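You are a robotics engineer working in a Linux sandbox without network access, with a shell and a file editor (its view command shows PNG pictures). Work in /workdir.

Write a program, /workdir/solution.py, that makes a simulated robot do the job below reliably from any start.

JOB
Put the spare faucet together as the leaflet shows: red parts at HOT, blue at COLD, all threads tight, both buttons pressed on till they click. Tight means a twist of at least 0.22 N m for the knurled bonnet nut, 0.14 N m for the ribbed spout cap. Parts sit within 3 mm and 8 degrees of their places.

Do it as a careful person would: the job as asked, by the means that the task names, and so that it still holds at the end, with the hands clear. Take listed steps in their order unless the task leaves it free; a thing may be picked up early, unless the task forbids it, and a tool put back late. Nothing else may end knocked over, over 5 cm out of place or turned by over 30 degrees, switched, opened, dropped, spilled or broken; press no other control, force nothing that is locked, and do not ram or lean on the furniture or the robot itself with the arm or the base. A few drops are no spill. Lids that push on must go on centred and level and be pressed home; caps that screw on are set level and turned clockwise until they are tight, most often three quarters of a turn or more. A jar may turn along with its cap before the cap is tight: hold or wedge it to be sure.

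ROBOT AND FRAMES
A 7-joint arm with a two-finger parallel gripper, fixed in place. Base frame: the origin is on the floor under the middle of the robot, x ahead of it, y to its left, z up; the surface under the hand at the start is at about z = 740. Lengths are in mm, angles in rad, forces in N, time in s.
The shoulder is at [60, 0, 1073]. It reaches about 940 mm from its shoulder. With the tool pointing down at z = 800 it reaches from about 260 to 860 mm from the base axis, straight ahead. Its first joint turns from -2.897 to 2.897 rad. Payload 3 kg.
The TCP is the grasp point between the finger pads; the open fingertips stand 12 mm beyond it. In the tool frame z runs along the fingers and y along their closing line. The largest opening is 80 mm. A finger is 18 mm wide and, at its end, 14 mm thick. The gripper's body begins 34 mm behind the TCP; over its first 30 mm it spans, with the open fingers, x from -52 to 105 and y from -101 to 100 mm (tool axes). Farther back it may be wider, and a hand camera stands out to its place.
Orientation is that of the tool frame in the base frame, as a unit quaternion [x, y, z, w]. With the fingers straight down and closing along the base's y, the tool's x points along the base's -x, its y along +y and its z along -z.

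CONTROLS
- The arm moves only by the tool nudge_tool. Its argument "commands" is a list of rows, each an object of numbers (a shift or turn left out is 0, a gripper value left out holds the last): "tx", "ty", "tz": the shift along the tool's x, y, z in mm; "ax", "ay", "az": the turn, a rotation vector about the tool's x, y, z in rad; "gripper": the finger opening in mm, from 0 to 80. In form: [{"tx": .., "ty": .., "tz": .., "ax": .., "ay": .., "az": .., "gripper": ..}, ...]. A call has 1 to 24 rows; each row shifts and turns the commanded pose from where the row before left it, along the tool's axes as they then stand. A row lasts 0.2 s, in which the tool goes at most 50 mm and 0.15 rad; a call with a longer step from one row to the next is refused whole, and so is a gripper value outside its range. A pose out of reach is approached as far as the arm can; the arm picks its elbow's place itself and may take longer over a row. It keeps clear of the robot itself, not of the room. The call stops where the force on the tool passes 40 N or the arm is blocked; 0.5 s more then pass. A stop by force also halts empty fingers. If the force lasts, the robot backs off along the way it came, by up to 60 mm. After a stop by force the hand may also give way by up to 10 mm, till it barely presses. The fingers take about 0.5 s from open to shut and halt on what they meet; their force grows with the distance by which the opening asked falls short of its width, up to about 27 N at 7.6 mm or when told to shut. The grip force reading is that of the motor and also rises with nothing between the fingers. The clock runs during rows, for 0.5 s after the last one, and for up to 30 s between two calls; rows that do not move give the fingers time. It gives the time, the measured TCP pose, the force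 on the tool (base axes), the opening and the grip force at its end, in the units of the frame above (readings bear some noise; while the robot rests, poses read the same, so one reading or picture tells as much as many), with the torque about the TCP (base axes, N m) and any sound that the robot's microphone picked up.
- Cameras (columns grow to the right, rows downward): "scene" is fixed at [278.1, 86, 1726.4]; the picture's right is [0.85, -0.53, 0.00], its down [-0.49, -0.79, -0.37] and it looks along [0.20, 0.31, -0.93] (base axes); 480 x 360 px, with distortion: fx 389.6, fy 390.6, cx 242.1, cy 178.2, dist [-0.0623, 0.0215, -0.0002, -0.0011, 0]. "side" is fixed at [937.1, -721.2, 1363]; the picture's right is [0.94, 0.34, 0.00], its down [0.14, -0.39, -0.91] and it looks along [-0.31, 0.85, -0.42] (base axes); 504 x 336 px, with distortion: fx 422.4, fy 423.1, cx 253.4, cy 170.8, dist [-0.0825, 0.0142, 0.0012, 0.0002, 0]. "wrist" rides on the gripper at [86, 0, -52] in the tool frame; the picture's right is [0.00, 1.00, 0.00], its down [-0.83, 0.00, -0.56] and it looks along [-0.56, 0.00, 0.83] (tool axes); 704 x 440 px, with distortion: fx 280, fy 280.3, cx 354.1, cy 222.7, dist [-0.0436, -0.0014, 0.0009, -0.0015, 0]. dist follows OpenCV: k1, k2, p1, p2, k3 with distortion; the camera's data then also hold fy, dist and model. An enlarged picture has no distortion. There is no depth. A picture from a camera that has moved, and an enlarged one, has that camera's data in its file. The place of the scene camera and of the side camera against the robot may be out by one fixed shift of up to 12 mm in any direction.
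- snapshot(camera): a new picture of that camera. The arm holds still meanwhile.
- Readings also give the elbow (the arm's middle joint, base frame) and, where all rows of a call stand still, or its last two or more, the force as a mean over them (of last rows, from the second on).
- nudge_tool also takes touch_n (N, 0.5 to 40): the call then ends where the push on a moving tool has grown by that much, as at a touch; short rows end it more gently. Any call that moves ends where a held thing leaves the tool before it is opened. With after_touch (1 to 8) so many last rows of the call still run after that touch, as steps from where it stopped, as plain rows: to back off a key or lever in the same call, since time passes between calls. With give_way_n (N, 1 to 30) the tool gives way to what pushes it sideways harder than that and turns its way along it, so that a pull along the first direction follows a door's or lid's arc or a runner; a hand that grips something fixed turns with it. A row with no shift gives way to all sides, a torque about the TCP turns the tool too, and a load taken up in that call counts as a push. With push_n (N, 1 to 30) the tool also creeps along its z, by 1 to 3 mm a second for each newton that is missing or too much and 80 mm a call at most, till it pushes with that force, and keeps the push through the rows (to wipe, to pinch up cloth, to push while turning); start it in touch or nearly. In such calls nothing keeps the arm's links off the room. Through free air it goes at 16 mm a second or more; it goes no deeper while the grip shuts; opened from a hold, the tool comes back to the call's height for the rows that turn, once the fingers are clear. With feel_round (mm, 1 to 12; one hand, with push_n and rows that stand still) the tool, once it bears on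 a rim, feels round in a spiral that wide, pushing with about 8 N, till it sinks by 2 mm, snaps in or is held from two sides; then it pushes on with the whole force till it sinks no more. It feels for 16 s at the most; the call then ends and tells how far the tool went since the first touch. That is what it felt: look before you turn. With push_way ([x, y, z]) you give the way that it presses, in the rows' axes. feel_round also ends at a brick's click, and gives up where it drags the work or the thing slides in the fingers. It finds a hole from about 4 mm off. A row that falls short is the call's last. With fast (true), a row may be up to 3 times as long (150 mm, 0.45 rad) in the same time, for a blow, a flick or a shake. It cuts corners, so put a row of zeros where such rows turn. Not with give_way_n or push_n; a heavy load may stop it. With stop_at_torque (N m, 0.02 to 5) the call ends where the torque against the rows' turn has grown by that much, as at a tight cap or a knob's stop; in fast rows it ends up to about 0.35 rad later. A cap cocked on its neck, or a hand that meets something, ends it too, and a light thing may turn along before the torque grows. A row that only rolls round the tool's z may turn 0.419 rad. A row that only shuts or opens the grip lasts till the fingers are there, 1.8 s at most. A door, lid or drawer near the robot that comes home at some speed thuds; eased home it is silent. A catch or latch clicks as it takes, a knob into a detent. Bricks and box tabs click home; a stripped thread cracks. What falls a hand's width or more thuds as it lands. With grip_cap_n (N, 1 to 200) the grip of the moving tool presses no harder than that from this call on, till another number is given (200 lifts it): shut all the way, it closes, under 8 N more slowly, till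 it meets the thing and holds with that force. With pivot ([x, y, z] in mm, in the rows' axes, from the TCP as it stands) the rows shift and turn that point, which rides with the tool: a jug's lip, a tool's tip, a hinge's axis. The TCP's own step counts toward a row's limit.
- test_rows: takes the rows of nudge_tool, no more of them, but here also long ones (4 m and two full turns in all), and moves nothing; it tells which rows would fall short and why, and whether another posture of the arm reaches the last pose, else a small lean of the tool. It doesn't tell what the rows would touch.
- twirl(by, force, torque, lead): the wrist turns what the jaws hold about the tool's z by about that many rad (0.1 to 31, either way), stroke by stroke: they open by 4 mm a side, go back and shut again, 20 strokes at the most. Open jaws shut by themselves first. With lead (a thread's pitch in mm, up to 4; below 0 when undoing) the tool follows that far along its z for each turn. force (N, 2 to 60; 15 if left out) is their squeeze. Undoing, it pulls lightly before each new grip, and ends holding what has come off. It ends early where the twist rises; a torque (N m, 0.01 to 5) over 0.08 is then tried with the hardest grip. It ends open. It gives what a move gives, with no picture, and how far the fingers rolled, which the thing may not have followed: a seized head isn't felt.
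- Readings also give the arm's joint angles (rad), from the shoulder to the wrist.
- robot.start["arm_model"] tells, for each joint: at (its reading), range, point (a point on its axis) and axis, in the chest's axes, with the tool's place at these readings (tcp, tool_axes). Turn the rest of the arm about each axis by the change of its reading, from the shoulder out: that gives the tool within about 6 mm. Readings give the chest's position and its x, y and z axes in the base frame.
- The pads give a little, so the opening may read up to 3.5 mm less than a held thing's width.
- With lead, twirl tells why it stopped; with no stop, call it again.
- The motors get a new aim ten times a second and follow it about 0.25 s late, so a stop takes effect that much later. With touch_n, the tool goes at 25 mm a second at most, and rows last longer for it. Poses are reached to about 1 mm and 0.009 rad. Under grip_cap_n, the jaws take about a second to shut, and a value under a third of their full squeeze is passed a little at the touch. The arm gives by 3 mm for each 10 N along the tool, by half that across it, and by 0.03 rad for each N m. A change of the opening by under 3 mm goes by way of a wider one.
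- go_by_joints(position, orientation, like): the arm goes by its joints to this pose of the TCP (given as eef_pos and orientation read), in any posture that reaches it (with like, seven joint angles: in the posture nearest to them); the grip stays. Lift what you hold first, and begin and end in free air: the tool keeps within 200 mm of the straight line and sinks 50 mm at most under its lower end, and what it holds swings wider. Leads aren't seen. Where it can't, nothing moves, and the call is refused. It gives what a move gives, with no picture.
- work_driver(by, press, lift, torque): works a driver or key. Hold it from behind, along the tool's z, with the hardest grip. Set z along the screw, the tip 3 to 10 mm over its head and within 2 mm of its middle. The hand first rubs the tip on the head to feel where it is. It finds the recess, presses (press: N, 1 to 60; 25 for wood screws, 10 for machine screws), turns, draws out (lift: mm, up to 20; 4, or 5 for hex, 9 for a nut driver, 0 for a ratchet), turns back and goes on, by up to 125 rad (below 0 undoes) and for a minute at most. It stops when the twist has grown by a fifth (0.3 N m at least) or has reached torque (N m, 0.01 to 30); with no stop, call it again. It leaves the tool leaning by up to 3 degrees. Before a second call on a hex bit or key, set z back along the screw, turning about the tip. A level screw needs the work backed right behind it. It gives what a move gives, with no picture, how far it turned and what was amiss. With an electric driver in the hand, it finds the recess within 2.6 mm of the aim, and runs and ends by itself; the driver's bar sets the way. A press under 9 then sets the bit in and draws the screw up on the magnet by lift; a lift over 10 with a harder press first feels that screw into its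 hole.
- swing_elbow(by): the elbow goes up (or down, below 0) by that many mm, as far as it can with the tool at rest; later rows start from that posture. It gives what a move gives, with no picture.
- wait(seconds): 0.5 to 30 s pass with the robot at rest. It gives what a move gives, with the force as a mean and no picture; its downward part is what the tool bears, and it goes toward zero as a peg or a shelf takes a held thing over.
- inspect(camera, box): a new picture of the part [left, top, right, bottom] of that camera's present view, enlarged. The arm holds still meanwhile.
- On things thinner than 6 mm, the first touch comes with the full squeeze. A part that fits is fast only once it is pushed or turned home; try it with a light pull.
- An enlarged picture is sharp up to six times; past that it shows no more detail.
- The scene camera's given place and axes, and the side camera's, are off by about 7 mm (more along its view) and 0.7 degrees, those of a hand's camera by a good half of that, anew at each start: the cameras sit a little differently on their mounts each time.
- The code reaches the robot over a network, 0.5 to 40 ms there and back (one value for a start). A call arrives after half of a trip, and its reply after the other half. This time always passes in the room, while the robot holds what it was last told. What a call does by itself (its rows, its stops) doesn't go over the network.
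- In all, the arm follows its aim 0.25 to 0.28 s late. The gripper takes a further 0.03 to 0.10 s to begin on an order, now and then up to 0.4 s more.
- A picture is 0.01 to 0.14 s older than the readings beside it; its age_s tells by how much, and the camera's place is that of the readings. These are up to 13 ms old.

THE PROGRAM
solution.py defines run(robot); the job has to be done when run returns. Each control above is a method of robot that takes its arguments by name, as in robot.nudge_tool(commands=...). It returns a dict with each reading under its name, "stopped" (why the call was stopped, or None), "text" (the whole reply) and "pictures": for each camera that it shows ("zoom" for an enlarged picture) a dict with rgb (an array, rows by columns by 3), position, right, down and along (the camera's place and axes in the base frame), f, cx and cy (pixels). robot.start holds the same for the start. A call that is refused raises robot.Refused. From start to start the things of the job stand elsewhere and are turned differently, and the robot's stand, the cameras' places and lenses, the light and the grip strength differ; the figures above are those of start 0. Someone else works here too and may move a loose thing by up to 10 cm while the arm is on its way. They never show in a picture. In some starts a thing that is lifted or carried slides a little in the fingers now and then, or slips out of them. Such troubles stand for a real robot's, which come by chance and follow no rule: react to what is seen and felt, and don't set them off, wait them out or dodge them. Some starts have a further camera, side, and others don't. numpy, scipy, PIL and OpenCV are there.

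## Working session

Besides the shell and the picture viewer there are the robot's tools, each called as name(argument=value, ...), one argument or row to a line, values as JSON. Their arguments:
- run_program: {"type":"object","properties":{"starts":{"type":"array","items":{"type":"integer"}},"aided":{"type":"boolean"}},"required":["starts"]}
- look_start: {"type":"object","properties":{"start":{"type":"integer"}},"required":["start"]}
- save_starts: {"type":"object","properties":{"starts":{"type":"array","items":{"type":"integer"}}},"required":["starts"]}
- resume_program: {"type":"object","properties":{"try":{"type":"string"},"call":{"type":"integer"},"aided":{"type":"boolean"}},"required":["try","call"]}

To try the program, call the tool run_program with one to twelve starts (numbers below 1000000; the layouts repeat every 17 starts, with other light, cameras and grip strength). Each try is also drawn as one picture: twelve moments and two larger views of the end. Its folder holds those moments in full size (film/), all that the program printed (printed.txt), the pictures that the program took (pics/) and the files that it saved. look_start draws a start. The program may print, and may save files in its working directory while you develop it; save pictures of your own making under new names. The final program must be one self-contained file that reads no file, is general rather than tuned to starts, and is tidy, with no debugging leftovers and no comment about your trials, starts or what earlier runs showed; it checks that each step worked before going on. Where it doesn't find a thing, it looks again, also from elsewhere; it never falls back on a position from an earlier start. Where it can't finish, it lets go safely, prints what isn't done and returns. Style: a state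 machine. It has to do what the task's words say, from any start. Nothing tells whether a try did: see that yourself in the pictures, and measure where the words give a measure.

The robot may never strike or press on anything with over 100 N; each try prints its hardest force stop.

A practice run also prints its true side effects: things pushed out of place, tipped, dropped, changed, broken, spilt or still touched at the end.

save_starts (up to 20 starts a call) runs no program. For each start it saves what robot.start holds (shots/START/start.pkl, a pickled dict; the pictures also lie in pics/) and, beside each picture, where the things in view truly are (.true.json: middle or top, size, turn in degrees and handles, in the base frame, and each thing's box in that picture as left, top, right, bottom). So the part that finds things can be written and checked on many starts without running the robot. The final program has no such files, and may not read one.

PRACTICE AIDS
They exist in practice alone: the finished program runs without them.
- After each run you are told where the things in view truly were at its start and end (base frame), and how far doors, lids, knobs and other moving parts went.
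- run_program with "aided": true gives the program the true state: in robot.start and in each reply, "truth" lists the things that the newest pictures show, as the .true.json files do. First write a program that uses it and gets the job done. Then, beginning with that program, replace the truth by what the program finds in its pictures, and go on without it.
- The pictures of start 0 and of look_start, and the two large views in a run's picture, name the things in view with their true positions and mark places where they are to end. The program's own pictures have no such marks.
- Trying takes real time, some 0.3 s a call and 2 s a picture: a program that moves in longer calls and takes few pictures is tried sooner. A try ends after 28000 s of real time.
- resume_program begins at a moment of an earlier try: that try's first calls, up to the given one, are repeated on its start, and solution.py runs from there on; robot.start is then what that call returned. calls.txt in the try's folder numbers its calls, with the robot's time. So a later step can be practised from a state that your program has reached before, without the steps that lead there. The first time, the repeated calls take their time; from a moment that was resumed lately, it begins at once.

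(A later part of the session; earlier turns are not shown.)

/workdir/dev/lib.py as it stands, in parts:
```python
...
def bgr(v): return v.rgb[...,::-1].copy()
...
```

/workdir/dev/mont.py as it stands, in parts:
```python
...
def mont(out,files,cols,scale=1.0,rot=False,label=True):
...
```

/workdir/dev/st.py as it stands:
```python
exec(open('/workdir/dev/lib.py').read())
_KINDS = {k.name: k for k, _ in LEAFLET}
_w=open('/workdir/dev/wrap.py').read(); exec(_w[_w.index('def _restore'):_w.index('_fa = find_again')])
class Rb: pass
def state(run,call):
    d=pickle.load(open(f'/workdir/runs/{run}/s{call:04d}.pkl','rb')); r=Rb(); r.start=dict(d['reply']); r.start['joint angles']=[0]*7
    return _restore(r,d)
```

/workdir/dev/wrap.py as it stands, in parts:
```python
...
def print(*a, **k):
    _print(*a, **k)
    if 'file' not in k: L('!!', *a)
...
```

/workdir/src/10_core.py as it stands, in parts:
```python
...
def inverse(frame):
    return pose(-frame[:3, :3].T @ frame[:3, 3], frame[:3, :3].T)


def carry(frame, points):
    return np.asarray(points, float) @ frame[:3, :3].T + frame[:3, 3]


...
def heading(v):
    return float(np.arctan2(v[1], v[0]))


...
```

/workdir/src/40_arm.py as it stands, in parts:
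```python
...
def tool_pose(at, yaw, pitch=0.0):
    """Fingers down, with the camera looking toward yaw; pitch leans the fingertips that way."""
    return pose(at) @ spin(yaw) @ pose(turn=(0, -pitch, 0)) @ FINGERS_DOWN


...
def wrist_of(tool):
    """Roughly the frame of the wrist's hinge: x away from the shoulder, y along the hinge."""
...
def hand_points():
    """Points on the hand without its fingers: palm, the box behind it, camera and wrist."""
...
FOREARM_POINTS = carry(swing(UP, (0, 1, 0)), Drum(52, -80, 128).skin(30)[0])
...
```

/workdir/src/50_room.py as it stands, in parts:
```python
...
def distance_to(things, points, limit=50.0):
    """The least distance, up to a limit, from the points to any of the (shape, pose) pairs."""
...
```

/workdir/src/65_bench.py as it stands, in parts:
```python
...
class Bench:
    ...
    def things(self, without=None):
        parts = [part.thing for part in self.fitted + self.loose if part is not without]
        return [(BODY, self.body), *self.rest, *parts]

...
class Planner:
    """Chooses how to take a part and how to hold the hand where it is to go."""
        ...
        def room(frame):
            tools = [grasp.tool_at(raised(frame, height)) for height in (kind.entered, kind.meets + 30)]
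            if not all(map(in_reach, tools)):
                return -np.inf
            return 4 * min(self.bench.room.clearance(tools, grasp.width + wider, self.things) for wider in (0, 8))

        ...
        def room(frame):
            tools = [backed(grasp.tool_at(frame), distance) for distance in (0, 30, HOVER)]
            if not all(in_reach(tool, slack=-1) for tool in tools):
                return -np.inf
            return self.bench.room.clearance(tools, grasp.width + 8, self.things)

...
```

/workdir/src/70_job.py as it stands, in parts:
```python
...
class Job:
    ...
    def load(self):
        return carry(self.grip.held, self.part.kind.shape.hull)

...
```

run_program(
  starts=[12,5,0,10,15,16],
  aided=true,
)

```text
start 12: the program ran to its end; ended at 1403 s after 834 calls; force stops 1, the hardest at 50 N; side effects: washpump cover was pushed out of place; picture: runs/025_start12/film.png
truly, at the start (base frame, mm): rubber seat middle [494.0, 453.0, 745.0], turned -9.0 degrees; red cartridge middle [689.0, 114.0, 763.0], turned -163.0 degrees; chrome bell middle [530.0, 251.0, 757.0], turned 144.0 degrees; acrylic knob middle [328.0, 397.0, 751.0], turned 158.0 degrees; rubber seat middle [329.0, 197.0, 748.0], turned -12.0 degrees; blue cartridge middle [427.0, 401.0, 763.0], turned 76.0 degrees; chrome bell middle [515.0, 34.0, 757.0], turned 167.0 degrees; acrylic knob middle [439.0, 113.0, 751.0], turned -29.0 degrees; brass diverter middle [504.0, 486.0, 755.0], turned -73.0 degrees; nylon ring middle [350.0, 495.0, 744.0], turned -164.0 degrees; swing spout middle [391.0, 205.0, 761.0], turned 114.0 degrees; knurled bonnet nut middle [610.0, 457.0, 747.0], turned 87.0 degrees; red button middle [537.0, 446.0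, 747.0], turned -49.0 degrees; knurled bonnet nut middle [663.0, -63.0, 747.0], turned -28.0 degrees; blue button middle [579.0, -90.0, 747.0], turned 138.0 degrees; ribbed spout cap middle [492.0, 385.0, 751.0], turned 136.0 degrees
truly, at the end (base frame, mm): rubber seat middle [611.0, 356.0, 789.0], turned -30.0 degrees; red cartridge middle [610.0, 356.0, 817.0], turned 179.0 degrees; chrome bell middle [610.0, 357.0, 801.0], turned 143.0 degrees; acrylic knob middle [610.0, 153.0, 829.0], turned 89.0 degrees; blue cartridge middle [610.0, 153.0, 817.0], turned -1.0 degrees; chrome bell middle [609.0, 154.0, 801.0], turned -178.0 degrees; acrylic knob middle [610.0, 356.0, 829.0], turned -1.0 degrees; brass diverter middle [610.0, 255.0, 823.0], turned -104.0 degrees; nylon ring middle [610.0, 255.0, 789.0], turned 166.0 degrees; swing spout middle [536.0, 255.0, 824.0], turned -90.0 degrees; knurled bonnet nut middle [610.0, 153.0, 806.0], turned 45.0 degrees; red button middle [610.0, 356.0, 841.0], turned -65.0 degrees; knurled bonnet nut middle [610.0, 357.0, 806.0], turned 3.0 degrees; blue button middle [610.0, 153.0, 841.0], turned 169.0 degrees; ribbed spout cap middle [610.0, 255.0, 836.0], turned 122.0 degrees; wooden spout rest middle [410.0, 254.0, 760.0], turned 0.0 degrees
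PARK: a move fell short (stopped in row 24: the force on the tool passed its limit at 50 N (the readings are from after the stop); the commanded pose is now the measured one)
The faucet is put together.
real 1504s cpu 256s pics 213 MB 376

start 5: the program ran to its end; ended at 887 s after 536 calls; force stops 0; side effects: none; picture: runs/025_start5/film.png
truly, at the start (base frame, mm): rubber seat middle [453.0, 414.0, 745.0], turned 84.0 degrees; red cartridge middle [319.0, 32.0, 763.0], turned 175.0 degrees; chrome bell middle [630.0, 441.0, 757.0], turned -86.0 degrees; acrylic knob middle [528.0, 261.0, 751.0], turned 130.0 degrees; rubber seat middle [355.0, 237.0, 745.0], turned -26.0 degrees; blue cartridge middle [349.0, 539.0, 763.0], turned 25.0 degrees; chrome bell middle [706.0, -6.0, 757.0], turned -38.0 degrees; acrylic knob middle [557.0, -33.0, 751.0], turned 126.0 degrees; brass diverter middle [550.0, 86.0, 755.0], turned 25.0 degrees; nylon ring middle [706.0, 348.0, 744.0], turned 90.0 degrees; swing spout middle [700.0, 169.0, 761.0], turned -6.0 degrees; knurled bonnet nut middle [487.0, 464.0, 747.0], turned -77.0 degrees; red button middle [375.0, 421.0, 747.0], turned -97.0 degrees; knurled bonnet nut middle [493.0, 129.0, 747.0], turned -43.0 degrees; blue button middle [467.0, 42.0, 747.0], turned -151.0 degrees; ribbed spout cap middle [469.0, 343.0, 751.0], turned 177.0 degrees
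truly, at the end (base frame, mm): rubber seat middle [610.0, 357.0, 789.0], turned 56.0 degrees; red cartridge middle [610.0, 357.0, 817.0], turned 176.0 degrees; chrome bell middle [630.0, 441.0, 757.0], turned -86.0 degrees; acrylic knob middle [528.0, 261.0, 751.0], turned 130.0 degrees; rubber seat middle [610.0, 153.0, 789.0], turned -56.0 degrees; blue cartridge middle [610.0, 153.0, 818.0], turned 32.0 degrees; chrome bell middle [706.0, -6.0, 757.0], turned -38.0 degrees; acrylic knob middle [557.0, -33.0, 751.0], turned 126.0 degrees; brass diverter middle [550.0, 86.0, 755.0], turned 25.0 degrees; nylon ring middle [706.0, 348.0, 744.0], turned 90.0 degrees; swing spout middle [700.0, 169.0, 761.0], turned -6.0 degrees; knurled bonnet nut middle [610.0, 357.0, 806.0], turned -97.0 degrees; red button middle [375.0, 421.0, 747.0], turned -97.0 degrees; knurled bonnet nut middle [500.0, 166.0, 747.0], turned -139.0 degrees; blue button middle [467.0, 42.0, 747.0], turned -151.0 degrees; ribbed spout cap middle [469.0, 343.0, 751.0], turned 177.0 degrees
CARRY: a move fell short (stopped in row 1: the held thing left the tool; the commanded pose is now the measured one)
INSERT: the bonnet nut did not go on
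INSERT: the bonnet nut did not go on
INSERT: the bonnet nut did not go on
INSERT: the bonnet nut did not go on
INSERT: the bonnet nut did not go on
INSERT: the bonnet nut did not go on
CARRY: a move fell short (stopped in row 3: the held thing left the tool; the commanded pose is now the measured one)
INSERT: the bonnet nut did not go on
INSERT: the bonnet nut did not go on
Not done: bonnet nut on the COLD post; chrome bell on the HOT post; chrome bell on the COLD post; acrylic knob on the HOT post; acrylic knob on the COLD post; red button on the HOT post; blue button on the COLD post; diverter on the middle post; nylon ring on the middle post; spout on the middle post; spout cap on the middle post
real 1091s cpu 141s pics 136 MB 386

start 0: the program ran to its end; ended at 1037 s after 682 calls; force stops 0; side effects: none; picture: runs/025_start0/film.png
truly, at the start (base frame, mm): rubber seat middle [662.0, 538.0, 745.0], turned 119.0 degrees; red cartridge middle [667.0, 271.0, 763.0], turned -68.0 degrees; chrome bell middle [486.0, 314.0, 757.0], turned 82.0 degrees; acrylic knob middle [682.0, 363.0, 751.0], turned 72.0 degrees; rubber seat middle [404.0, 124.0, 745.0], turned -82.0 degrees; blue cartridge middle [569.0, 501.0, 763.0], turned -129.0 degrees; chrome bell middle [683.0, 105.0, 757.0], turned -69.0 degrees; acrylic knob middle [528.0, -3.0, 751.0], turned 104.0 degrees; brass diverter middle [622.0, 71.0, 755.0], turned -9.0 degrees; nylon ring middle [386.0, 450.0, 744.0], turned 7.0 degrees; swing spout middle [453.0, 225.0, 761.0], turned -79.0 degrees; knurled bonnet nut middle [487.0, 489.0, 747.0], turned 132.0 degrees; red button middle [473.0, 381.0, 747.0], turned 127.0 degrees; knurled bonnet nut middle [541.0, 73.0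, 747.0], turned 3.0 degrees; blue button middle [393.0, 74.0, 747.0], turned -173.0 degrees; ribbed spout cap middle [416.0, 520.0, 751.0], turned 48.0 degrees
truly, at the end (base frame, mm): rubber seat middle [610.0, 154.0, 789.0], turned 64.0 degrees; red cartridge middle [610.0, 357.0, 817.0], turned -90.0 degrees; chrome bell middle [610.0, 154.0, 801.0], turned 68.0 degrees; acrylic knob middle [610.0, 356.0, 829.0], turned 89.0 degrees; rubber seat middle [610.0, 357.0, 789.0], turned -69.0 degrees; blue cartridge middle [610.0, 153.0, 817.0], turned -180.0 degrees; chrome bell middle [610.0, 356.0, 801.0], turned -38.0 degrees; acrylic knob middle [610.0, 153.0, 829.0], turned 88.0 degrees; brass diverter middle [610.0, 255.0, 823.0], turned 7.0 degrees; nylon ring middle [610.0, 255.0, 789.0], turned -38.0 degrees; swing spout middle [536.0, 255.0, 824.0], turned -90.0 degrees; knurled bonnet nut middle [610.0, 153.0, 806.0], turned 90.0 degrees; red button middle [610.0, 357.0, 841.0], turned 113.0 degrees; knurled bonnet nut middle [610.0, 357.0, 806.0], turned 24.0 degrees; blue button middle [610.0, 153.0, 841.0], turned -173.0 degrees; ribbed spout cap middle [610.0, 255.0, 836.0], turned 19.0 degrees
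The faucet is put together.
real 1228s cpu 141s pics 162 MB 376

start 10: the program ran to its end; ended at 995 s after 661 calls; force stops 1, the hardest at 40 N; side effects: none; picture: runs/025_start10/film.png
truly, at the start (base frame, mm): rubber seat middle [453.0, 534.0, 745.0], turned -19.0 degrees; red cartridge middle [407.0, 344.0, 763.0], turned 34.0 degrees; chrome bell middle [234.0, 678.0, 757.0], turned -158.0 degrees; acrylic knob middle [66.0, 372.0, 751.0], turned -69.0 degrees; rubber seat middle [166.0, 291.0, 745.0], turned -49.0 degrees; blue cartridge middle [6.0, 487.0, 763.0], turned -41.0 degrees; chrome bell middle [640.0, 364.0, 757.0], turned -135.0 degrees; acrylic knob middle [207.0, 245.0, 751.0], turned 38.0 degrees; brass diverter middle [363.0, 306.0, 755.0], turned 98.0 degrees; nylon ring middle [548.0, 399.0, 744.0], turned 11.0 degrees; swing spout middle [218.0, 376.0, 761.0], turned 125.0 degrees; knurled bonnet nut middle [138.0, 549.0, 747.0], turned 142.0 degrees; red button middle [190.0, 494.0, 747.0], turned 107.0 degrees; knurled bonnet nut middle [333.0, 202.0, 747.0], turned -85.0 degrees; blue button middle [477.0, 286.0, 747.0], turned 179.0 degrees; ribbed spout cap middle [82.0, 518.0, 751.0], turned 32.0 degrees
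truly, at the end (base frame, mm): rubber seat middle [285.0, 578.0, 789.0], turned -6.0 degrees; red cartridge middle [285.0, 578.0, 817.0], turned 135.0 degrees; chrome bell middle [285.0, 578.0, 801.0], turned -173.0 degrees; acrylic knob middle [429.0, 433.0, 829.0], turned -135.0 degrees; rubber seat middle [429.0, 433.0, 789.0], turned -64.0 degrees; blue cartridge middle [429.0, 434.0, 817.0], turned -45.0 degrees; chrome bell middle [429.0, 434.0, 801.0], turned -119.0 degrees; acrylic knob middle [285.0, 577.0, 829.0], turned 45.0 degrees; brass diverter middle [357.0, 506.0, 823.0], turned 111.0 degrees; nylon ring middle [357.0, 506.0, 789.0], turned 56.0 degrees; swing spout middle [305.0, 454.0, 824.0], turned -45.0 degrees; knurled bonnet nut middle [429.0, 434.0, 806.0], turned 102.0 degrees; red button middle [285.0, 578.0, 841.0], turned 107.0 degrees; knurled bonnet nut middle [285.0, 577.0, 806.0], turned -66.0 degrees; blue button middle [429.0, 434.0, 841.0], turned -166.0 degrees; ribbed spout cap middle [357.0, 506.0, 836.0], turned 3.0 degrees
The faucet is put together.
real 1199s cpu 114s pics 155 MB 371

start 15: the program ran to its end; ended at 1131 s after 638 calls; force stops 0; side effects: none; picture: runs/025_start15/film.png
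truly, at the start (base frame, mm): rubber seat middle [604.0, 425.0, 745.0], turned -109.0 degrees; red cartridge middle [603.0, 60.0, 763.0], turned -122.0 degrees; chrome bell middle [781.0, 355.0, 757.0], turned 72.0 degrees; acrylic knob middle [530.0, 333.0, 751.0], turned 178.0 degrees; rubber seat middle [451.0, 163.0, 745.0], turned 123.0 degrees; blue cartridge middle [639.0, 363.0, 763.0], turned -49.0 degrees; chrome bell middle [790.0, -154.0, 757.0], turned 11.0 degrees; acrylic knob middle [688.0, -35.0, 751.0], turned 70.0 degrees; brass diverter middle [560.0, 19.0, 755.0], turned 151.0 degrees; nylon ring middle [444.0, -157.0, 744.0], turned 135.0 degrees; swing spout middle [490.0, 230.0, 771.0], turned -99.0 degrees; knurled bonnet nut middle [582.0, 147.0, 747.0], turned 129.0 degrees; red button middle [813.0, 424.0, 747.0], turned 46.0 degrees; knurled bonnet nut middle [579.0, -90.0, 747.0], turned -69.0 degrees; blue button middle [461.0, -12.0, 747.0], turned 90.0 degrees; ribbed spout cap middle [795.0, 102.0, 751.0], turned -165.0 degrees
truly, at the end (base frame, mm): red cartridge middle [710.0, 257.0, 817.0], turned -89.0 degrees; chrome bell middle [709.0, 256.0, 801.0], turned 57.0 degrees; acrylic knob middle [710.0, 54.0, 829.0], turned 180.0 degrees; rubber seat middle [710.0, 257.0, 789.0], turned 152.0 degrees; blue cartridge middle [710.0, 53.0, 817.0], turned -91.0 degrees; chrome bell middle [710.0, 53.0, 801.0], turned 26.0 degrees; acrylic knob middle [710.0, 256.0, 829.0], turned 87.0 degrees; brass diverter middle [560.0, 19.0, 755.0], turned 151.0 degrees; nylon ring middle [444.0, -157.0, 744.0], turned 135.0 degrees; swing spout middle [490.0, 230.0, 771.0], turned -99.0 degrees; knurled bonnet nut middle [710.0, 53.0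, 806.0], turned 104.0 degrees; red button middle [813.0, 424.0, 747.0], turned 46.0 degrees; knurled bonnet nut middle [710.0, 257.0, 806.0], turned -51.0 degrees; blue button middle [461.0, -12.0, 747.0], turned 90.0 degrees; ribbed spout cap middle [795.0, 102.0, 751.0], turned -165.0 degrees; wooden spout rest middle [510.0, 154.0, 760.0], turned 0.0 degrees
GRASP: a move fell short (stopped in row 4: the held thing left the tool; the commanded pose is now the measured one)
GRASP: the fingers met something beside the red button
GRASP: the fingers met something beside the red button
GRASP: the fingers met something beside the red button
GRASP: the fingers met something beside the red button
GRASP: the fingers met something beside the red button
GRASP: the fingers met something beside the red button
GRASP: the fingers met something beside the red button
GRASP: the fingers met something beside the red button
GRASP: the fingers met something beside the red button
GRASP: the fingers met something beside the red button
GRASP: the fingers met something beside the red button
Not done: red button on the HOT post; blue button on the COLD post; diverter on the middle post; nylon ring on the middle post; spout on the middle post; spout cap on the middle post
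real 1250s cpu 191s pics 157 MB 386

start 16: the program ran to its end; ended at 1350 s after 821 calls; force stops 2, the hardest at 40 N; side effects: none; picture: runs/025_start16/film.png
truly, at the start (base frame, mm): rubber seat middle [430.0, 595.0, 745.0], turned -138.0 degrees; red cartridge middle [513.0, -26.0, 763.0], turned 59.0 degrees; chrome bell middle [638.0, 556.0, 757.0], turned 71.0 degrees; acrylic knob middle [637.0, 241.0, 751.0], turned -169.0 degrees; rubber seat middle [282.0, 459.0, 745.0], turned 19.0 degrees; blue cartridge middle [451.0, 474.0, 763.0], turned -104.0 degrees; chrome bell middle [383.0, 162.0, 757.0], turned -91.0 degrees; acrylic knob middle [501.0, 38.0, 751.0], turned -86.0 degrees; brass diverter middle [432.0, 399.0, 755.0], turned -109.0 degrees; nylon ring middle [649.0, 400.0, 744.0], turned 136.0 degrees; swing spout middle [539.0, 516.0, 773.0], turned -9.0 degrees; knurled bonnet nut middle [362.0, 527.0, 747.0], turned -63.0 degrees; red button middle [295.0, 505.0, 747.0], turned -68.0 degrees; knurled bonnet nut middle [454.0, 291.0, 747.0], turned 15.0 degrees; blue button middle [579.0, 99.0, 747.0], turned -96.0 degrees; ribbed spout cap middle [250.0, 234.0, 751.0], turned -29.0 degrees
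truly, at the end (base frame, mm): rubber seat middle [560.0, 204.0, 789.0], turned -168.0 degrees; red cartridge middle [560.0, 407.0, 817.0], turned 89.0 degrees; chrome bell middle [561.0, 203.0, 801.0], turned 56.0 degrees; acrylic knob middle [560.0, 406.0, 829.0], turned 179.0 degrees; rubber seat middle [560.0, 407.0, 789.0], turned -12.0 degrees; blue cartridge middle [560.0, 204.0, 817.0], turned -90.0 degrees; chrome bell middle [560.0, 407.0, 801.0], turned -78.0 degrees; acrylic knob middle [560.0, 204.0, 829.0], turned -91.0 degrees; brass diverter middle [560.0, 305.0, 823.0], turned -124.0 degrees; nylon ring middle [560.0, 305.0, 789.0], turned 135.0 degrees; swing spout middle [486.0, 305.0, 824.0], turned -90.0 degrees; knurled bonnet nut middle [560.0, 204.0, 806.0], turned -99.0 degrees; red button middle [560.0, 407.0, 842.0], turned -97.0 degrees; knurled bonnet nut middle [560.0, 407.0, 806.0], turned 4.0 degrees; blue button middle [560.0, 204.0, 841.0], turned -81.0 degrees; ribbed spout cap middle [560.0, 305.0, 836.0], turned -44.0 degrees
CHECK: the red cartridge is not on its post
CARRY: a move fell short (stopped in row 2: the held thing left the tool; the commanded pose is now the measured one)
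CARRY: a move fell short (stopped in row 7: the held thing left the tool; the commanded pose is now the measured one)
The faucet is put together.
real 1504s cpu 225s pics 208 MB 370
```

```bash
cd /workdir; n=$(grep -n "^!! PARK" runs/025_start12/log.txt | cut -d: -f1); sed -n $((n-150)),$((n+25))p runs/025_start12/log.txt | grep -v "stock\|look_round\|by survey" | grep -v "g79\.\|g80\." | cut -c1-190
```

```text
  cpu 6
CHOOSE rubber seat call120
SEARCH rubber seat call120
  body [610.06 255.08 740.52] yaw-0.0 tilt0.0 err [1.69 0.05 3.05] clutter 22 leaflets 2 rest 1
  cpu 39
CHOOSE rubber seat call147
LOCATE rubber seat call147
  again rubber seat [-0.03  0.12 -0.21] 0.73
  => part rubber seat [330.87 202.13 748.53] yaw-101.8 tilt89.1 h8.0 score 0.73 TRUE d[0.62 0.29 0.6 ] {'size': [17.0, 17.0, 10.0], 'yaw': -12.0, 'tilt': 90, 'foot_top_z': [738.0, 759.0]}
PLAN rubber seat call153
  => held [-0.67 -0.06 15.88] [-0.    0.01 -1.  ] 31.4 
LOCATE rubber seat call153
  again spout [ 0.1  -0.16 -0.07] 0.89
  => part spout [318.83 174.52 743.55] yaw24.1 tilt12.4 h3.0 score 0.89 TRUE d[-0.46  0.12 -1.08] {'size': [34.0, 180.0, 67.0], 'yaw': 114.0, 'tilt': 12, 'foot_top_z': [709.0, 813.0]}
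PLAN rubber seat call160
  => held [ 3.07 -0.   28.42] [-0.15 -0.   -0.99] 48 parks
  cpu 4
APPROACH rubber seat call160
    t340 n15  p[334.1, 169.8, 841.4] e[1.05 0.84 0.57] j3 0.3 yaw1.00 lean0.16 F[1.7, 0.1, 0.6] Mz0.02 g47.6/0.1  
    t341 n4  p[328.3, 175.1, 794.4] e[ 1.17  2.29 -0.5 ] j3 0.3 yaw1.00 lean0.16 F[0.5, 0.3, 0.6] Mz-0.03 g47.6/0.0  
  pic 68 by look_at
GRASP rubber seat call163
    t342 n1  p[327.5, 173.1, 794.5] e[0.38 0.29 0.14] j3 0.3 yaw1.00 lean0.16 F[-0.8, -0.7, 0.2] Mz0.0 g47.6/0.0  
    t344 n6 {'touch_n': 5} p[324.7, 175.9, 773.0] e[0.57 1.15 1.88] j3 0.3 yaw1.00 lean0.16 F[0.2, 0.1, 0.6] Mz0.01 g47.6/0.0  
    t345 n1  p[324.2, 174.0, 771.1] e[ 0.07 -0.75 -0.02] j3 0.4 yaw0.99 lean0.15 F[0.0, -0.1, 0.3] Mz0.01 g47.6/0.0  
    t345 n1  p[324.3, 174.4, 771.0] e[ 0.17 -0.35 -0.12] j3 0.3 yaw1.00 lean0.16 F[-1.2, 0.1, 0.3] Mz0.04 g47.6/0.1  
    t346 n1  p[324.3, 174.3, 771.0] e[ 0.17 -0.45 -0.12] j3 0.3 yaw1.00 lean0.16 F[-0.8, 0.1, -0.8] Mz0.03 g33.1/42.2  
  pic 69 by look_at
    t348 n4  p[331.3, 167.8, 841.7] e[-1.75 -1.16  1.39] j3 0.3 yaw1.00 lean0.16 F[-0.6, 0.0, -1.2] Mz-0.02 g33.1/42.0  
  => held [ 2.47 -0.25 27.72] [-0.15  0.   -0.99] 48 parks
PARK rubber seat call170
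  pic 70 by look_at
  inhand [0. 0. 0.] [0. 0. 0.] 0.84 -> 0.84
    t351 n9  p[412.5, -34.8, 840.5] e[ 0.08 -1.75 -0.44] j3 -0.0 yaw0.47 lean0.12 F[-0.1, 0.5, -1.6] Mz0.01 g33.1/42.1  
    t352 n4  p[409.2, -27.8, 786.9] e[ 2.33 -1.34  0.42] j3 0.0 yaw0.47 lean0.11 F[0.7, -0.2, -1.1] Mz0.01 g33.1/41.7  
    t355 n8 {'touch_n': 3} p[405.6, -24.8, 771.0] e[-1.27  1.66 -0.48] j3 0.1 yaw0.47 lean0.12 F[0.3, 0.3, 0.0] Mz-0.03 g33.1/42.3  stopped in row 8: the force on the tool changed by as much
    t356 n1  p[405.6, -24.9, 771.0] e[ 0.  -0.1  0. ] j3 0.1 yaw0.47 lean0.13 F[0.9, -0.2, 0.8] Mz-0.03 g42.1/0.0  
    t358 n6  p[411.2, -32.0, 840.5] e[ 0.49 -0.8  -0.02] j3 -0.0 yaw0.47 lean0.13 F[-0.5, 0.4, -0.8] Mz0.02 g42.1/0.0  
  body [610.06 255.08 740.52] yaw-0.0 tilt0.0 err [1.69 0.05 3.05] clutter 27 leaflets 2 rest 1
  cpu 15
CHOOSE rubber seat call182
LOCATE rubber seat call182
  again rubber seat [-0.04 -0.04  0.  ] 0.82
  => part rubber seat [330.68 202.13 748.69] yaw76.3 tilt91.0 h8.2 score 0.82 TRUE d[0.58 0.25 0.61] {'size': [17.0, 17.0, 10.0], 'yaw': -12.0, 'tilt': 90, 'foot_top_z': [738.0, 759.0]}
PLAN rubber seat call188
  => held [-9.17  0.   11.32] [ 0.98 -0.    0.21] 24.4 parks
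APPROACH rubber seat call188
    t400 n17  p[311.0, 214.4, 827.6] e[-0.51  1.37  0.1 ] j3 0.3 yaw1.32 lean0.32 F[0.2, -0.4, 0.4] Mz0.02 g23.9/0.1  
    t401 n4  p[322.6, 200.1, 775.8] e[ 0.11 -0.07 -1.05] j3 0.2 yaw1.32 lean0.32 F[-0.2, 0.3, 0.3] Mz-0.01 g23.9/0.1  
  pic 77 by look_at
GRASP rubber seat call191
    t403 n5 {'touch_n': 5} p[325.1, 197.4, 760.0] e[-0.8   1.23 -0.58] j3 0.2 yaw1.32 lean0.32 F[-0.7, 0.7, 2.3] Mz-0.02 g23.9/0.1  stopped in row 5: the force on the tool changed by as much
    t404 n1  p[325.0, 197.3, 760.5] e[-0.1 -0.1  0.5] j3 0.2 yaw1.32 lean0.32 F[0.2, -1.3, 2.5] Mz-0.01 g15.7/42.6  
  pic 78 by look_at
    t406 n4  p[312.5, 214.8, 827.5] e[0.99 1.77 0.52] j3 0.3 yaw1.32 lean0.32 F[0.3, 0.5, -0.5] Mz0.0 g15.7/41.8  
  => held [-8.28 -0.04 11.19] [ 0.98 -0.01  0.21] 24.4 parks
PARK rubber seat call195
  pic 79 by look_at
  inhand [0. 0. 0.] [0. 0. 0.] 0.89 -> 0.89
    t413 n24  p[491.2, 255.3, 887.7] e[1.14 0.21 0.72] j3 0.2 yaw-0.27 lean0.83 F[-0.3, -0.1, 0.5] Mz0.0 g16.1/41.7  
    t418 n24  p[611.7, -119.0, 832.6] e[  6.31 -57.71  21.34] j3 -0.1 yaw-1.65 lean1.24 F[-0.8, 0.3, -7.6] Mz0.02 g16.1/41.9  stopped in row 24: the force on the tool passed its limit at 50 
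!! PARK: a move fell short (stopped in row 24: the force on the tool passed its limit at 50 N (the readings are from after the stop); the commanded pose is now the measured one)
RECOVER rubber seat call198
    t419 n0 {'seconds': 0.5} p[614.6, -122.3, 840.8] e[ 2.9 -3.3  8.2] j3 -0.1 yaw-1.64 lean1.22 F[-0.8, 1.0, -0.1] Mz0.01 g16.1/42.3  
    t423 n14 {'touch_n': 15} p[616.6, -187.7, 865.0] e[ 2.13 -3.24 10.14] j3 -0.1 yaw-1.64 lean1.21 F[0.1, 0.2, 0.0] Mz-0.01 g16.1/41.5  
PARK rubber seat call200
  pic 80 by look_at
  inhand [0. 0. 0.] [0. 0. 0.] 0.87 -> 0.87
    t426 n6  p[624.3, -74.4, 812.3] e[ 1.6  -4.58  7.45] j3 -0.0 yaw-1.63 lean1.19 F[0.1, -0.4, 1.0] Mz0.02 g16.1/42.2  
    t427 n5  p[624.2, -3.9, 795.9] e[3.44 0.29 0.33] j3 0.0 yaw-1.64 lean1.21 F[1.0, 0.0, 0.0] Mz0.04 g16.1/42.7  
    t429 n8 {'touch_n': 3} p[620.3, -4.2, 781.8] e[-0.46 -0.01  1.23] j3 0.0 yaw-1.63 lean1.22 F[0.2, 0.3, -0.8] Mz0.0 g16.1/41.9  
    t430 n1  p[619.5, -3.7, 781.1] e[-1.26  0.49  0.53] j3 0.0 yaw-1.63 lean1.22 F[0.5, -0.3, 0.0] Mz0.0 g24.9/0.0  
    t432 n6  p[621.9, -69.5, 804.6] e[-0.8   0.32 -0.25] j3 -0.0 yaw-1.63 lean1.22 F[-0.3, 0.2, -0.2] Mz0.0 g24.9/0.1  
  body [610.06 255.08 740.52] yaw-0.0 tilt0.0 err [1.69 0.05 3.05] clutter 28 leaflets 2 rest 1
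```

View /workdir/runs/025_start12/film.png

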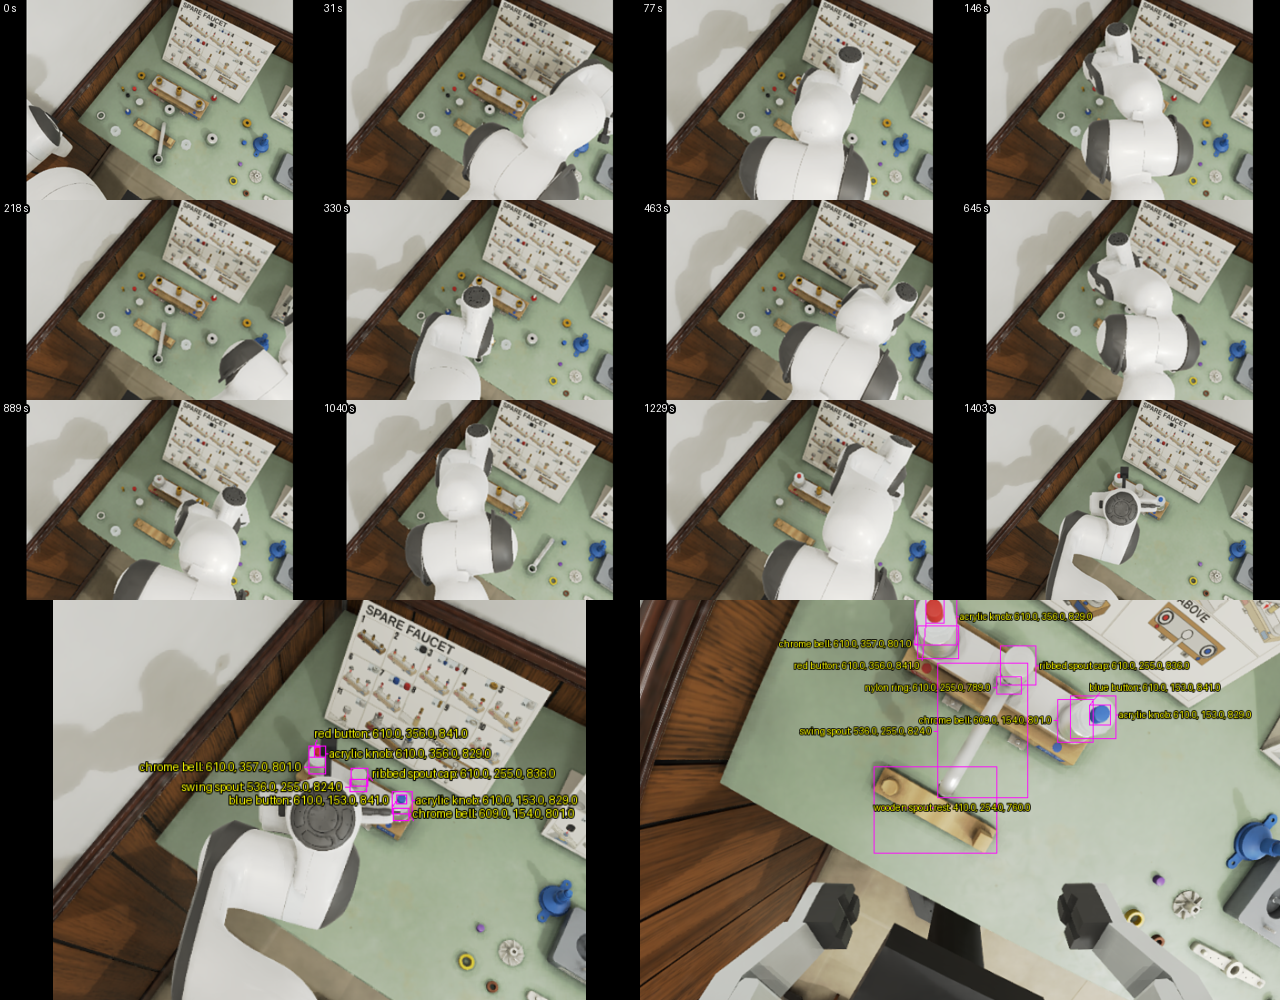

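```bash
cd /workdir; n=$(grep -n "^!! CARRY" runs/025_start5/log.txt | head -1 | cut -d: -f1); sed -n $((n-12)),$((n+125))p runs/025_start5/log.txt | grep -v "stock" | grep -v "g79\.\|g80\.\| n1  p" | cut -c1-170 | head -70
```

```text
    t310 n6  p[492.8, 129.8, 825.9] e[-0.57  0.59  0.29] j3 -0.3 yaw-0.50 lean0.00 F[-0.3, -0.8, 0.6] Mz0.03 g49.8/0.0  
    t311 n4  p[493.3, 130.2, 775.3] e[-0.07  0.99  0.99] j3 -0.2 yaw-0.50 lean0.00 F[0.2, 0.0, 0.4] Mz-0.01 g49.8/0.0  
  pic 62 by look_at
GRASP bonnet nut call185
    t313 n5 {'touch_n': 5} p[493.5, 129.6, 756.0] e[0.13 0.39 1.  ] j3 -0.2 yaw-0.50 lean0.00 F[0.0, -0.1, -0.5] Mz0.01 g49.8/0.0  
  pic 63 by look_at
    t316 n4  p[492.9, 128.4, 822.0] e[-0.47 -0.81 -3.  ] j3 -0.4 yaw-0.50 lean0.00 F[-0.5, -0.1, -1.1] Mz0.0 g0.1/20.7  
  => held [ 0.07 -0.02 14.03] [ 0.01 -0.   -1.  ] 49.6 
CARRY bonnet nut call190
    t317 n10  p[492.9, 130.0, 822.7] e[-117.32 -226.71  -62.94] j3 -0.3 yaw-0.49 lean0.00 F[-0.2, 1.8, -0.1] Mz-0.01 g0.1/20.2  stopped in row 1: the held thing left the 
!! CARRY: a move fell short (stopped in row 1: the held thing left the tool; the commanded pose is now the measured one)
RECOVER bonnet nut call191
    t318 n0 {'seconds': 0.5} p[493.0, 128.6, 822.8] e[ 0.1 -1.4  0.1] j3 -0.3 yaw-0.50 lean0.00 F[0.5, 0.4, -0.1] Mz0.0 g0.1/20.2  
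    t323 n18 {'touch_n': 15} p[493.2, 128.1, 909.9] e[-0.04 -1.81  0.  ] j3 -0.4 yaw-0.50 lean0.00 F[-0.6, 0.5, 0.7] Mz0.0 g9.9/0.0  
CHOOSE bonnet nut call194
SEARCH bonnet nut call194
  pic 64 by look_round
  pic 65 by look_round
  pic 66 by look_round
  body [610.04 255.13 740.61] yaw-0.0 tilt0.0 err [-0.59  2.64  0.26] clutter 17 leaflets 1 rest 1
  cpu 8
CHOOSE bonnet nut call202
LOCATE bonnet nut call202
  pic 67 by look_round
  pic 68 by look_round
  pic 69 by look_round
  again bonnet nut [-0.07  0.1   0.  ] 0.88
  => part bonnet nut [486.99 464.4  740.61] yaw-0.0 tilt0.0 h0.0 score 0.88 TRUE d[-0.01  0.4   0.61] {'size': [36.0, 36.0, 14.0], 'yaw': -77.0, 'tilt': 0, 'foot_top_z': 
PLAN bonnet nut call212
  => held [ 0.  0. 15.] [ 0.  0. -1.] 49.6 
APPROACH bonnet nut call212
    t372 n24  p[489.0, 298.8, 848.3] e[-0.43  1.81 -1.6 ] j3 -0.1 yaw1.31 lean0.00 F[-0.2, -1.2, 0.1] Mz-0.01 g50.0/0.0  
    t373 n6  p[488.6, 467.5, 824.2] e[ 1.61  3.1  -1.41] j3 -0.1 yaw1.30 lean0.01 F[0.6, -0.3, -0.6] Mz0.01 g50.0/0.0  
    t375 n4  p[486.8, 463.6, 775.0] e[-0.19 -0.8   0.69] j3 -0.1 yaw1.31 lean0.00 F[0.0, 0.2, 1.3] Mz-0.01 g50.0/0.0  
  pic 70 by look_at
GRASP bonnet nut call216
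    t376 n5 {'touch_n': 5} p[486.5, 464.0, 755.7] e[-0.49 -0.4   0.7 ] j3 -0.1 yaw1.31 lean0.00 F[0.3, -0.2, -0.6] Mz0.02 g50.0/0.0  
  pic 71 by look_at
    t381 n4  p[486.8, 463.5, 825.5] e[-0.19 -0.9   0.5 ] j3 -0.1 yaw1.31 lean0.00 F[0.0, 0.1, -0.7] Mz-0.04 g35.2/26.6  
  => held [-0.26  0.01 14.47] [-0.01 -0.   -1.  ] 49.6 
CARRY bonnet nut call223
    t383 n7  p[610.4, 355.1, 884.4] e[ 0.57 -1.31 -1.67] j3 -0.2 yaw1.05 lean0.00 F[0.0, 0.1, 0.1] Mz0.03 g35.3/27.3  
    t384 n2  p[611.2, 355.2, 867.7] e[ 1.37 -1.21 -0.37] j3 -0.2 yaw1.05 lean0.00 F[-0.1, -0.4, -0.2] Mz-0.02 g35.3/26.7  
  pic 72 by look_at
  inhand [0. 0. 0.] [0. 0. 0.] 0.92 -> 0.92
  => held [-0.26  0.01 14.47] [-0.01 -0.   -1.  ] 49.6 
INSERT bonnet nut call226
    t386 n2  p[611.1, 356.5, 859.9] e[ 1.27  0.09 -0.17] j3 -0.2 yaw1.05 lean0.00 F[1.0, 0.5, 0.0] Mz0.0 g35.3/27.6  
    t391 n18 {'touch_n': 6} p[610.6, 357.0, 818.8] e[0.77 0.59 2.73] j3 -0.1 yaw1.05 lean0.02 F[0.5, -0.1, -0.5] Mz-0.02 g34.7/26.6  stopped in row 18: the force on the t
    t394 n4  p[608.5, 357.0, 865.3] e[-1.57  0.52  1.51] j3 -0.1 yaw1.05 lean0.02 F[0.1, -0.9, -0.1] Mz0.01 g43.7/0.0  
CHECK bonnet nut call232
  pic 73 by look_at
  => part bonnet nut [610.04 356.64 803.99] yaw-15.0 tilt0.0 h63.4 score 0.93 TRUE d[ 0.04 -0.36  0.99] {'size': [36.0, 36.0, 14.0], 'yaw': -88.0, 'tilt': 0, 'foot_top_z'
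SCREW bonnet nut call233
    t400 n24  p[609.1, 356.7, 858.4] e[-0.95 -0.03 -1.3 ] j3 0.4 yaw4.08 lean0.01 F[0.1, 0.5, -0.2] Mz-0.04 g43.7/0.0  
    t402 n5  p[609.7, 356.8, 814.2] e[-0.35  0.07 -0.5 ] j3 0.4 yaw4.07 lean0.01 F[-0.3, -0.4, 0.7] Mz0.02 g43.7/0.1  
    t407 n17 {'stop_at_torque': 0.11} p[610.2, 356.5, 812.6] e[ 0.15 -0.23 -0.96] j3 -0.6 yaw-1.03 lean0.00 F[3.3, 1.3, -1.0] Mz0.0 g35.2/26.9  
    t411 n13  p[608.2, 357.5, 812.8] e[-1.85  0.77 -0.76] j3 0.4 yaw4.08 lean0.01 F[-0.5, -0.5, 0.2] Mz-0.02 g44.1/0.1  
    t420 n17 {'stop_at_torque': 0.11} p[609.9, 356.8, 812.4] e[-0.15  0.07 -0.03] j3 -0.6 yaw-1.02 lean0.00 F[-2.3, 1.6, 2.5] Mz-0.02 g35.1/26.5  
    t424 n13  p[611.3, 356.6, 811.9] e[ 1.25 -0.13 -0.53] j3 0.4 yaw4.09 lean0.00 F[0.0, -1.1, 0.5] Mz0.02 g45.1/0.0  
    t431 n17 {'stop_at_torque': 0.11} p[610.0, 356.6, 811.6] e[-0.05 -0.13  0.31] j3 -0.6 yaw-1.03 lean0.00 F[-1.2, -0.1, 3.4] Mz-0.06 g35.0/26.8  
    t435 n13  p[609.5, 356.4, 810.4] e[-0.55 -0.33 -0.89] j3 0.4 yaw4.08 lean0.00 F[-0.6, -0.4, -0.4] Mz-0.01 g44.8/0.1  
    t442 n17 {'stop_at_torque': 0.11} p[609.5, 356.3, 810.3] e[-0.55 -0.43  0.15] j3 -0.3 yaw0.47 lean0.00 F[-2.2, -2.4, 0.2] Mz0.0 g34.9/27.3  stopped in row 14: the tor
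    t445 n10  p[610.0, 357.4, 810.6] e[0.5 1.1 0.3] j3 0.4 yaw4.08 lean0.01 F[-0.5, 0.4, 0.0] Mz-0.01 g44.9/0.0  
    t450 n24 {'stop_at_torque': 0.3} p[610.0, 356.5, 810.5] e[-0.05 -0.23 -0.04] j3 0.4 yaw4.00 lean0.00 F[-0.5, 0.2, -0.1] Mz-0.15 g35.2/27.4  stopped in row 4: the torq
    t456 n24 {'stop_at_torque': 0.3} p[610.1, 356.6, 810.6] e[ 0.05 -0.13  0.06] j3 0.4 yaw4.00 lean0.00 F[-0.2, 0.8, 0.0] Mz-0.23 g35.1/25.9  stopped in row 4: the torqu
    t458 n4  p[609.3, 357.1, 856.1] e[-0.8  0.5  0.5] j3 0.4 yaw4.01 lean0.00 F[-0.9, 0.0, -0.5] Mz-0.03 g45.1/0.0  
  pic 74 by look_at
  => part bonnet nut [610.08 356.83 799.56] yaw-15.0 tilt0.0 h58.9 score 0.93 TRUE d[ 0.08 -0.17  0.56] {'size': [36.0, 36.0, 14.0], 'yaw': -97.0, 'tilt': 0, 'foot_top_z'
NEXT_STEP bonnet nut call276
```

```bash
cd /workdir; n=$(grep -n "^!! GRASP" runs/025_start15/log.txt | head -1 | cut -d: -f1); sed -n $((n-16)),$((n+1))p runs/025_start15/log.txt | grep -v "stock\|look_round" | grep -v "g79\.\|g80\." | cut -c1-190;  grep -A3 "^GRASP red button\|^PLAN red button" runs/025_start15/log.txt | grep "held\|touch_n" | cut -c1-200 | head -14; grep "^LOCATE red button" -A9 runs/025_start15/log.txt | head -10 | cut -c1-150
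```

```text
  again bonnet nut [ 0.17 -0.1   0.  ] 0.94
  => part bonnet nut [581.94 146.75 740.95] yaw0.3 tilt0.0 h0.0 score 0.94 TRUE d[-0.06 -0.25  0.95] {'size': [36.0, 36.0, 14.0], 'yaw': 129.0, 'tilt': 0, 'foot_top_z': [740.0, 754.0]}
PLAN bonnet nut call314
  => held [ 0.  0. 15.] [ 0.  0. -1.] 49.6 
APPROACH bonnet nut call314
    t543 n3  p[583.2, 145.8, 825.7] e[ 1.26 -0.95 -0.25] j3 0.2 yaw2.63 lean0.00 F[-0.5, 0.3, 0.0] Mz0.0 g50.2/0.0  
    t544 n4  p[582.9, 146.2, 773.8] e[ 0.96 -0.55 -0.85] j3 0.2 yaw2.63 lean0.00 F[0.1, 0.1, 0.0] Mz0.0 g50.2/0.0  
  pic 92 by look_at
GRASP bonnet nut call317
    t545 n1  p[582.9, 146.2, 774.0] e[ 0.96 -0.55  0.2 ] j3 0.2 yaw2.63 lean0.00 F[0.4, -1.0, 0.2] Mz-0.01 g50.2/0.0  
    t546 n1  p[582.5, 146.9, 774.0] e[0.56 0.15 0.2 ] j3 0.2 yaw2.63 lean0.00 F[1.1, -0.7, -0.4] Mz0.0 g50.2/0.1  
    t548 n5 {'touch_n': 5} p[582.7, 145.9, 754.6] e[ 0.76 -0.85 -0.4 ] j3 0.2 yaw2.63 lean0.00 F[-0.4, -1.0, -0.4] Mz-0.02 g50.2/0.1  
    t548 n1  p[582.4, 146.9, 754.5] e[ 0.46  0.15 -0.5 ] j3 0.2 yaw2.63 lean0.00 F[-0.3, -0.2, 0.9] Mz0.0 g50.2/0.0  
    t550 n1  p[582.4, 145.8, 754.4] e[ 0.46 -0.95 -0.6 ] j3 0.2 yaw2.63 lean0.00 F[-0.6, -0.4, 0.4] Mz-0.01 g35.5/23.4  
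  pic 93 by look_at
    t552 n4  p[581.8, 143.9, 824.8] e[-0.14 -2.85 -0.2 ] j3 0.3 yaw2.62 lean0.00 F[-0.4, 0.4, 0.6] Mz0.03 g0.0/18.0  stopped in row 4: the held thing left the tool; the commanded pose is 
!! GRASP: a move fell short (stopped in row 4: the held thing left the tool; the commanded pose is now the measured one)
RECOVER bonnet nut call324
  => held [-9.68 -0.   18.18] [ 0.69  0.   -0.72] 32 parks
    t849 n5 {'touch_n': 5} p[793.5, 415.6, 778.9] e[-15.26  -3.01  19.06] j3 0.5 yaw3.93 lean0.76 F[-0.4, -0.1, -0.3] Mz0.0 g32.0/0.1  stopped in row 3: the arm was blocked (hand on something outside)
  => held [-9.68  0.   18.18] [ 0.69  0.   -0.72] 32 parks
    t874 n5 {'touch_n': 5} p[792.8, 415.7, 779.3] e[-15.6   -2.53  19.46] j3 0.4 yaw3.92 lean0.76 F[-0.4, 0.9, -0.4] Mz0.02 g32.5/0.1  stopped in row 4: the arm was blocked (hand on something outside)
  => held [-9.68  0.   18.18] [ 0.69  0.   -0.72] 32 parks
    t901 n5 {'touch_n': 5} p[791.4, 414.3, 780.6] e[-16.89  -3.94  20.76] j3 0.5 yaw3.92 lean0.76 F[-0.9, 1.0, -0.9] Mz-0.03 g31.8/0.1  stopped in row 3: the arm was blocked (hand on something outside
  => held [-9.68  0.   18.18] [ 0.69  0.   -0.72] 32 parks
    t928 n6 {'touch_n': 5} p[792.3, 413.5, 782.0] e[-16.81  -5.35  22.16] j3 0.5 yaw3.92 lean0.76 F[-0.1, 0.1, 0.1] Mz0.04 g31.8/0.1  stopped in row 3: the arm was blocked (hand on something outside);
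  => held [-9.68  0.   18.18] [ 0.69  0.   -0.72] 32 parks
  => held [-9.68 -0.   18.18] [ 0.69  0.   -0.72] 32 parks
    t985 n5 {'touch_n': 5} p[793.0, 416.4, 780.2] e[-15.78  -2.45  20.36] j3 0.4 yaw3.92 lean0.76 F[0.0, 0.7, -0.2] Mz0.04 g32.5/0.1  stopped in row 3: the arm was blocked (hand on something outside);
  => held [-9.68 -0.   18.18] [ 0.69  0.   -0.72] 32 parks
    t1012 n5 {'touch_n': 5} p[794.0, 416.9, 779.6] e[-14.5   -1.24  19.76] j3 0.4 yaw3.92 lean0.75 F[-0.6, -0.8, -0.1] Mz-0.04 g32.0/0.0  stopped in row 4: the arm was blocked (hand on something outsi
  => held [-9.68 -0.   18.18] [ 0.69  0.   -0.72] 32 parks
LOCATE red button call506
    t834 n18  p[792.4, 390.1, 852.2] e[-0.18  1.85  0.37] j3 0.3 yaw1.05 lean0.45 F[0.7, 0.7, 0.6] Mz0.01 g80.1/0.0  
  pic 136 by look_round
  again red button [-0.83 -1.99  0.  ] 0.79
  => part red button [812.66 422.5  740.95] yaw-0.1 tilt0.0 h0.0 score 0.79 TRUE d[-0.34 -1.5   0.7 ] {'size': [18.0, 18.0, 14.0], 'yaw': 46.0, 'tilt'
PLAN red button call508
  => held [-9.68 -0.   18.18] [ 0.69  0.   -0.72] 32 parks
APPROACH red button call508
    t842 n24  p[709.7, 320.6, 911.9] e[-0.47  1.35  0.07] j3 0.6 yaw3.81 lean0.75 F[0.2, 1.0, 1.0] Mz0.03 g32.0/0.1  
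    t844 n6  p[773.4, 385.1, 812.1] e[-1.2   0.54  0.57] j3 0.5 yaw3.93 lean0.76 F[-0.2, 0.4, -0.5] Mz-0.03 g32.0/0.1  
```

```bash
cd /workdir; python3 - <<'E'
exec(open('/workdir/dev/st.py').read())
j=state('025_start15',508); b=j.bench; p=j.part; pl=Planner(b,p)
print(carry(inverse(b.body),p.middle), b.chart.low,b.chart.high, [(f[:3,3],heading(f[:3,0]),s.pieces[0].bounds[1]) for s,f in b.leaflets])
t=tool_pose((793.5,415.6,778.9),3.93,-0.76)
hand=carry(t,hand_points()); fa=carry(wrist_of(t),FOREARM_POINTS)
for n,x in (('hand',hand),('fore',fa)):
    print(n,[round(distance_to([th],x)) for th in b.room.furniture],[(round(distance_to([th],x)),th[1][:3,3].round()) for th in b.things() if distance_to([th],x)<30])
print(hand.max(0),hand.min(0))
ims=[bgr(v) for v in load('025_start15',[1,136,137])]
import glob
fs=sorted(glob.glob('runs/025_start15/film/*')); print(fs)
mont('view/a.png',ims+[cv2.resize(cv2.imread('shots/15/pics/000_scene.png'),(704,440))],2)
E
grep -n "^51[0-5]\|^ *51[0-5]" runs/025_start15/calls.txt | cut -c1-400
```

```text
[102.85 267.33   6.75] [-330. -672.] [336. 318.] [(array([865.52, 188.27, 740.95]), 0.21025281337515583, array([-291.,  129.])), (array([851.03, 155.2 , 740.95]), 0.0008133031358362798, array([-573., -396.]))]
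hand [50, 12, 50, 50, 2, 50, 28, 50] [(30, array([710., 257., 819.]))]
fore [50, 48, 50, 50, 31, 50, 50, 50] [(19, array([710., 155., 741.])), (13, array([710., 257., 795.])), (10, array([710., 257., 800.])), (6, array([710., 257., 785.])), (3, array([710., 257., 819.]))]
[ 858.62  480.25 1032.17] [602.57 223.91 771.34]
['runs/025_start15/film/00_0s.png', 'runs/025_start15/film/01_28s.png', 'runs/025_start15/film/02_58s.png', 'runs/025_start15/film/03_126s.png', 'runs/025_start15/film/04_202s.png', 'runs/025_start15/film/05_259s.png', 'runs/025_start15/film/06_373s.png', 'runs/025_start15/film/07_461s.png', 'runs/025_start15/film/08_643s.png', 'runs/025_start15/film/09_887s.png', 'runs/025_start15/film/10_985s.png', 'runs/025_start15/film/11_1131s.png']
510:510 843.7 s nudge_tool
511:511 844.9 s swing_elbow
512:512 846.2 s nudge_tool
513:513 846.2 s inspect
514:514 847.0 s nudge_tool
515:515 848.9 s nudge_tool
```

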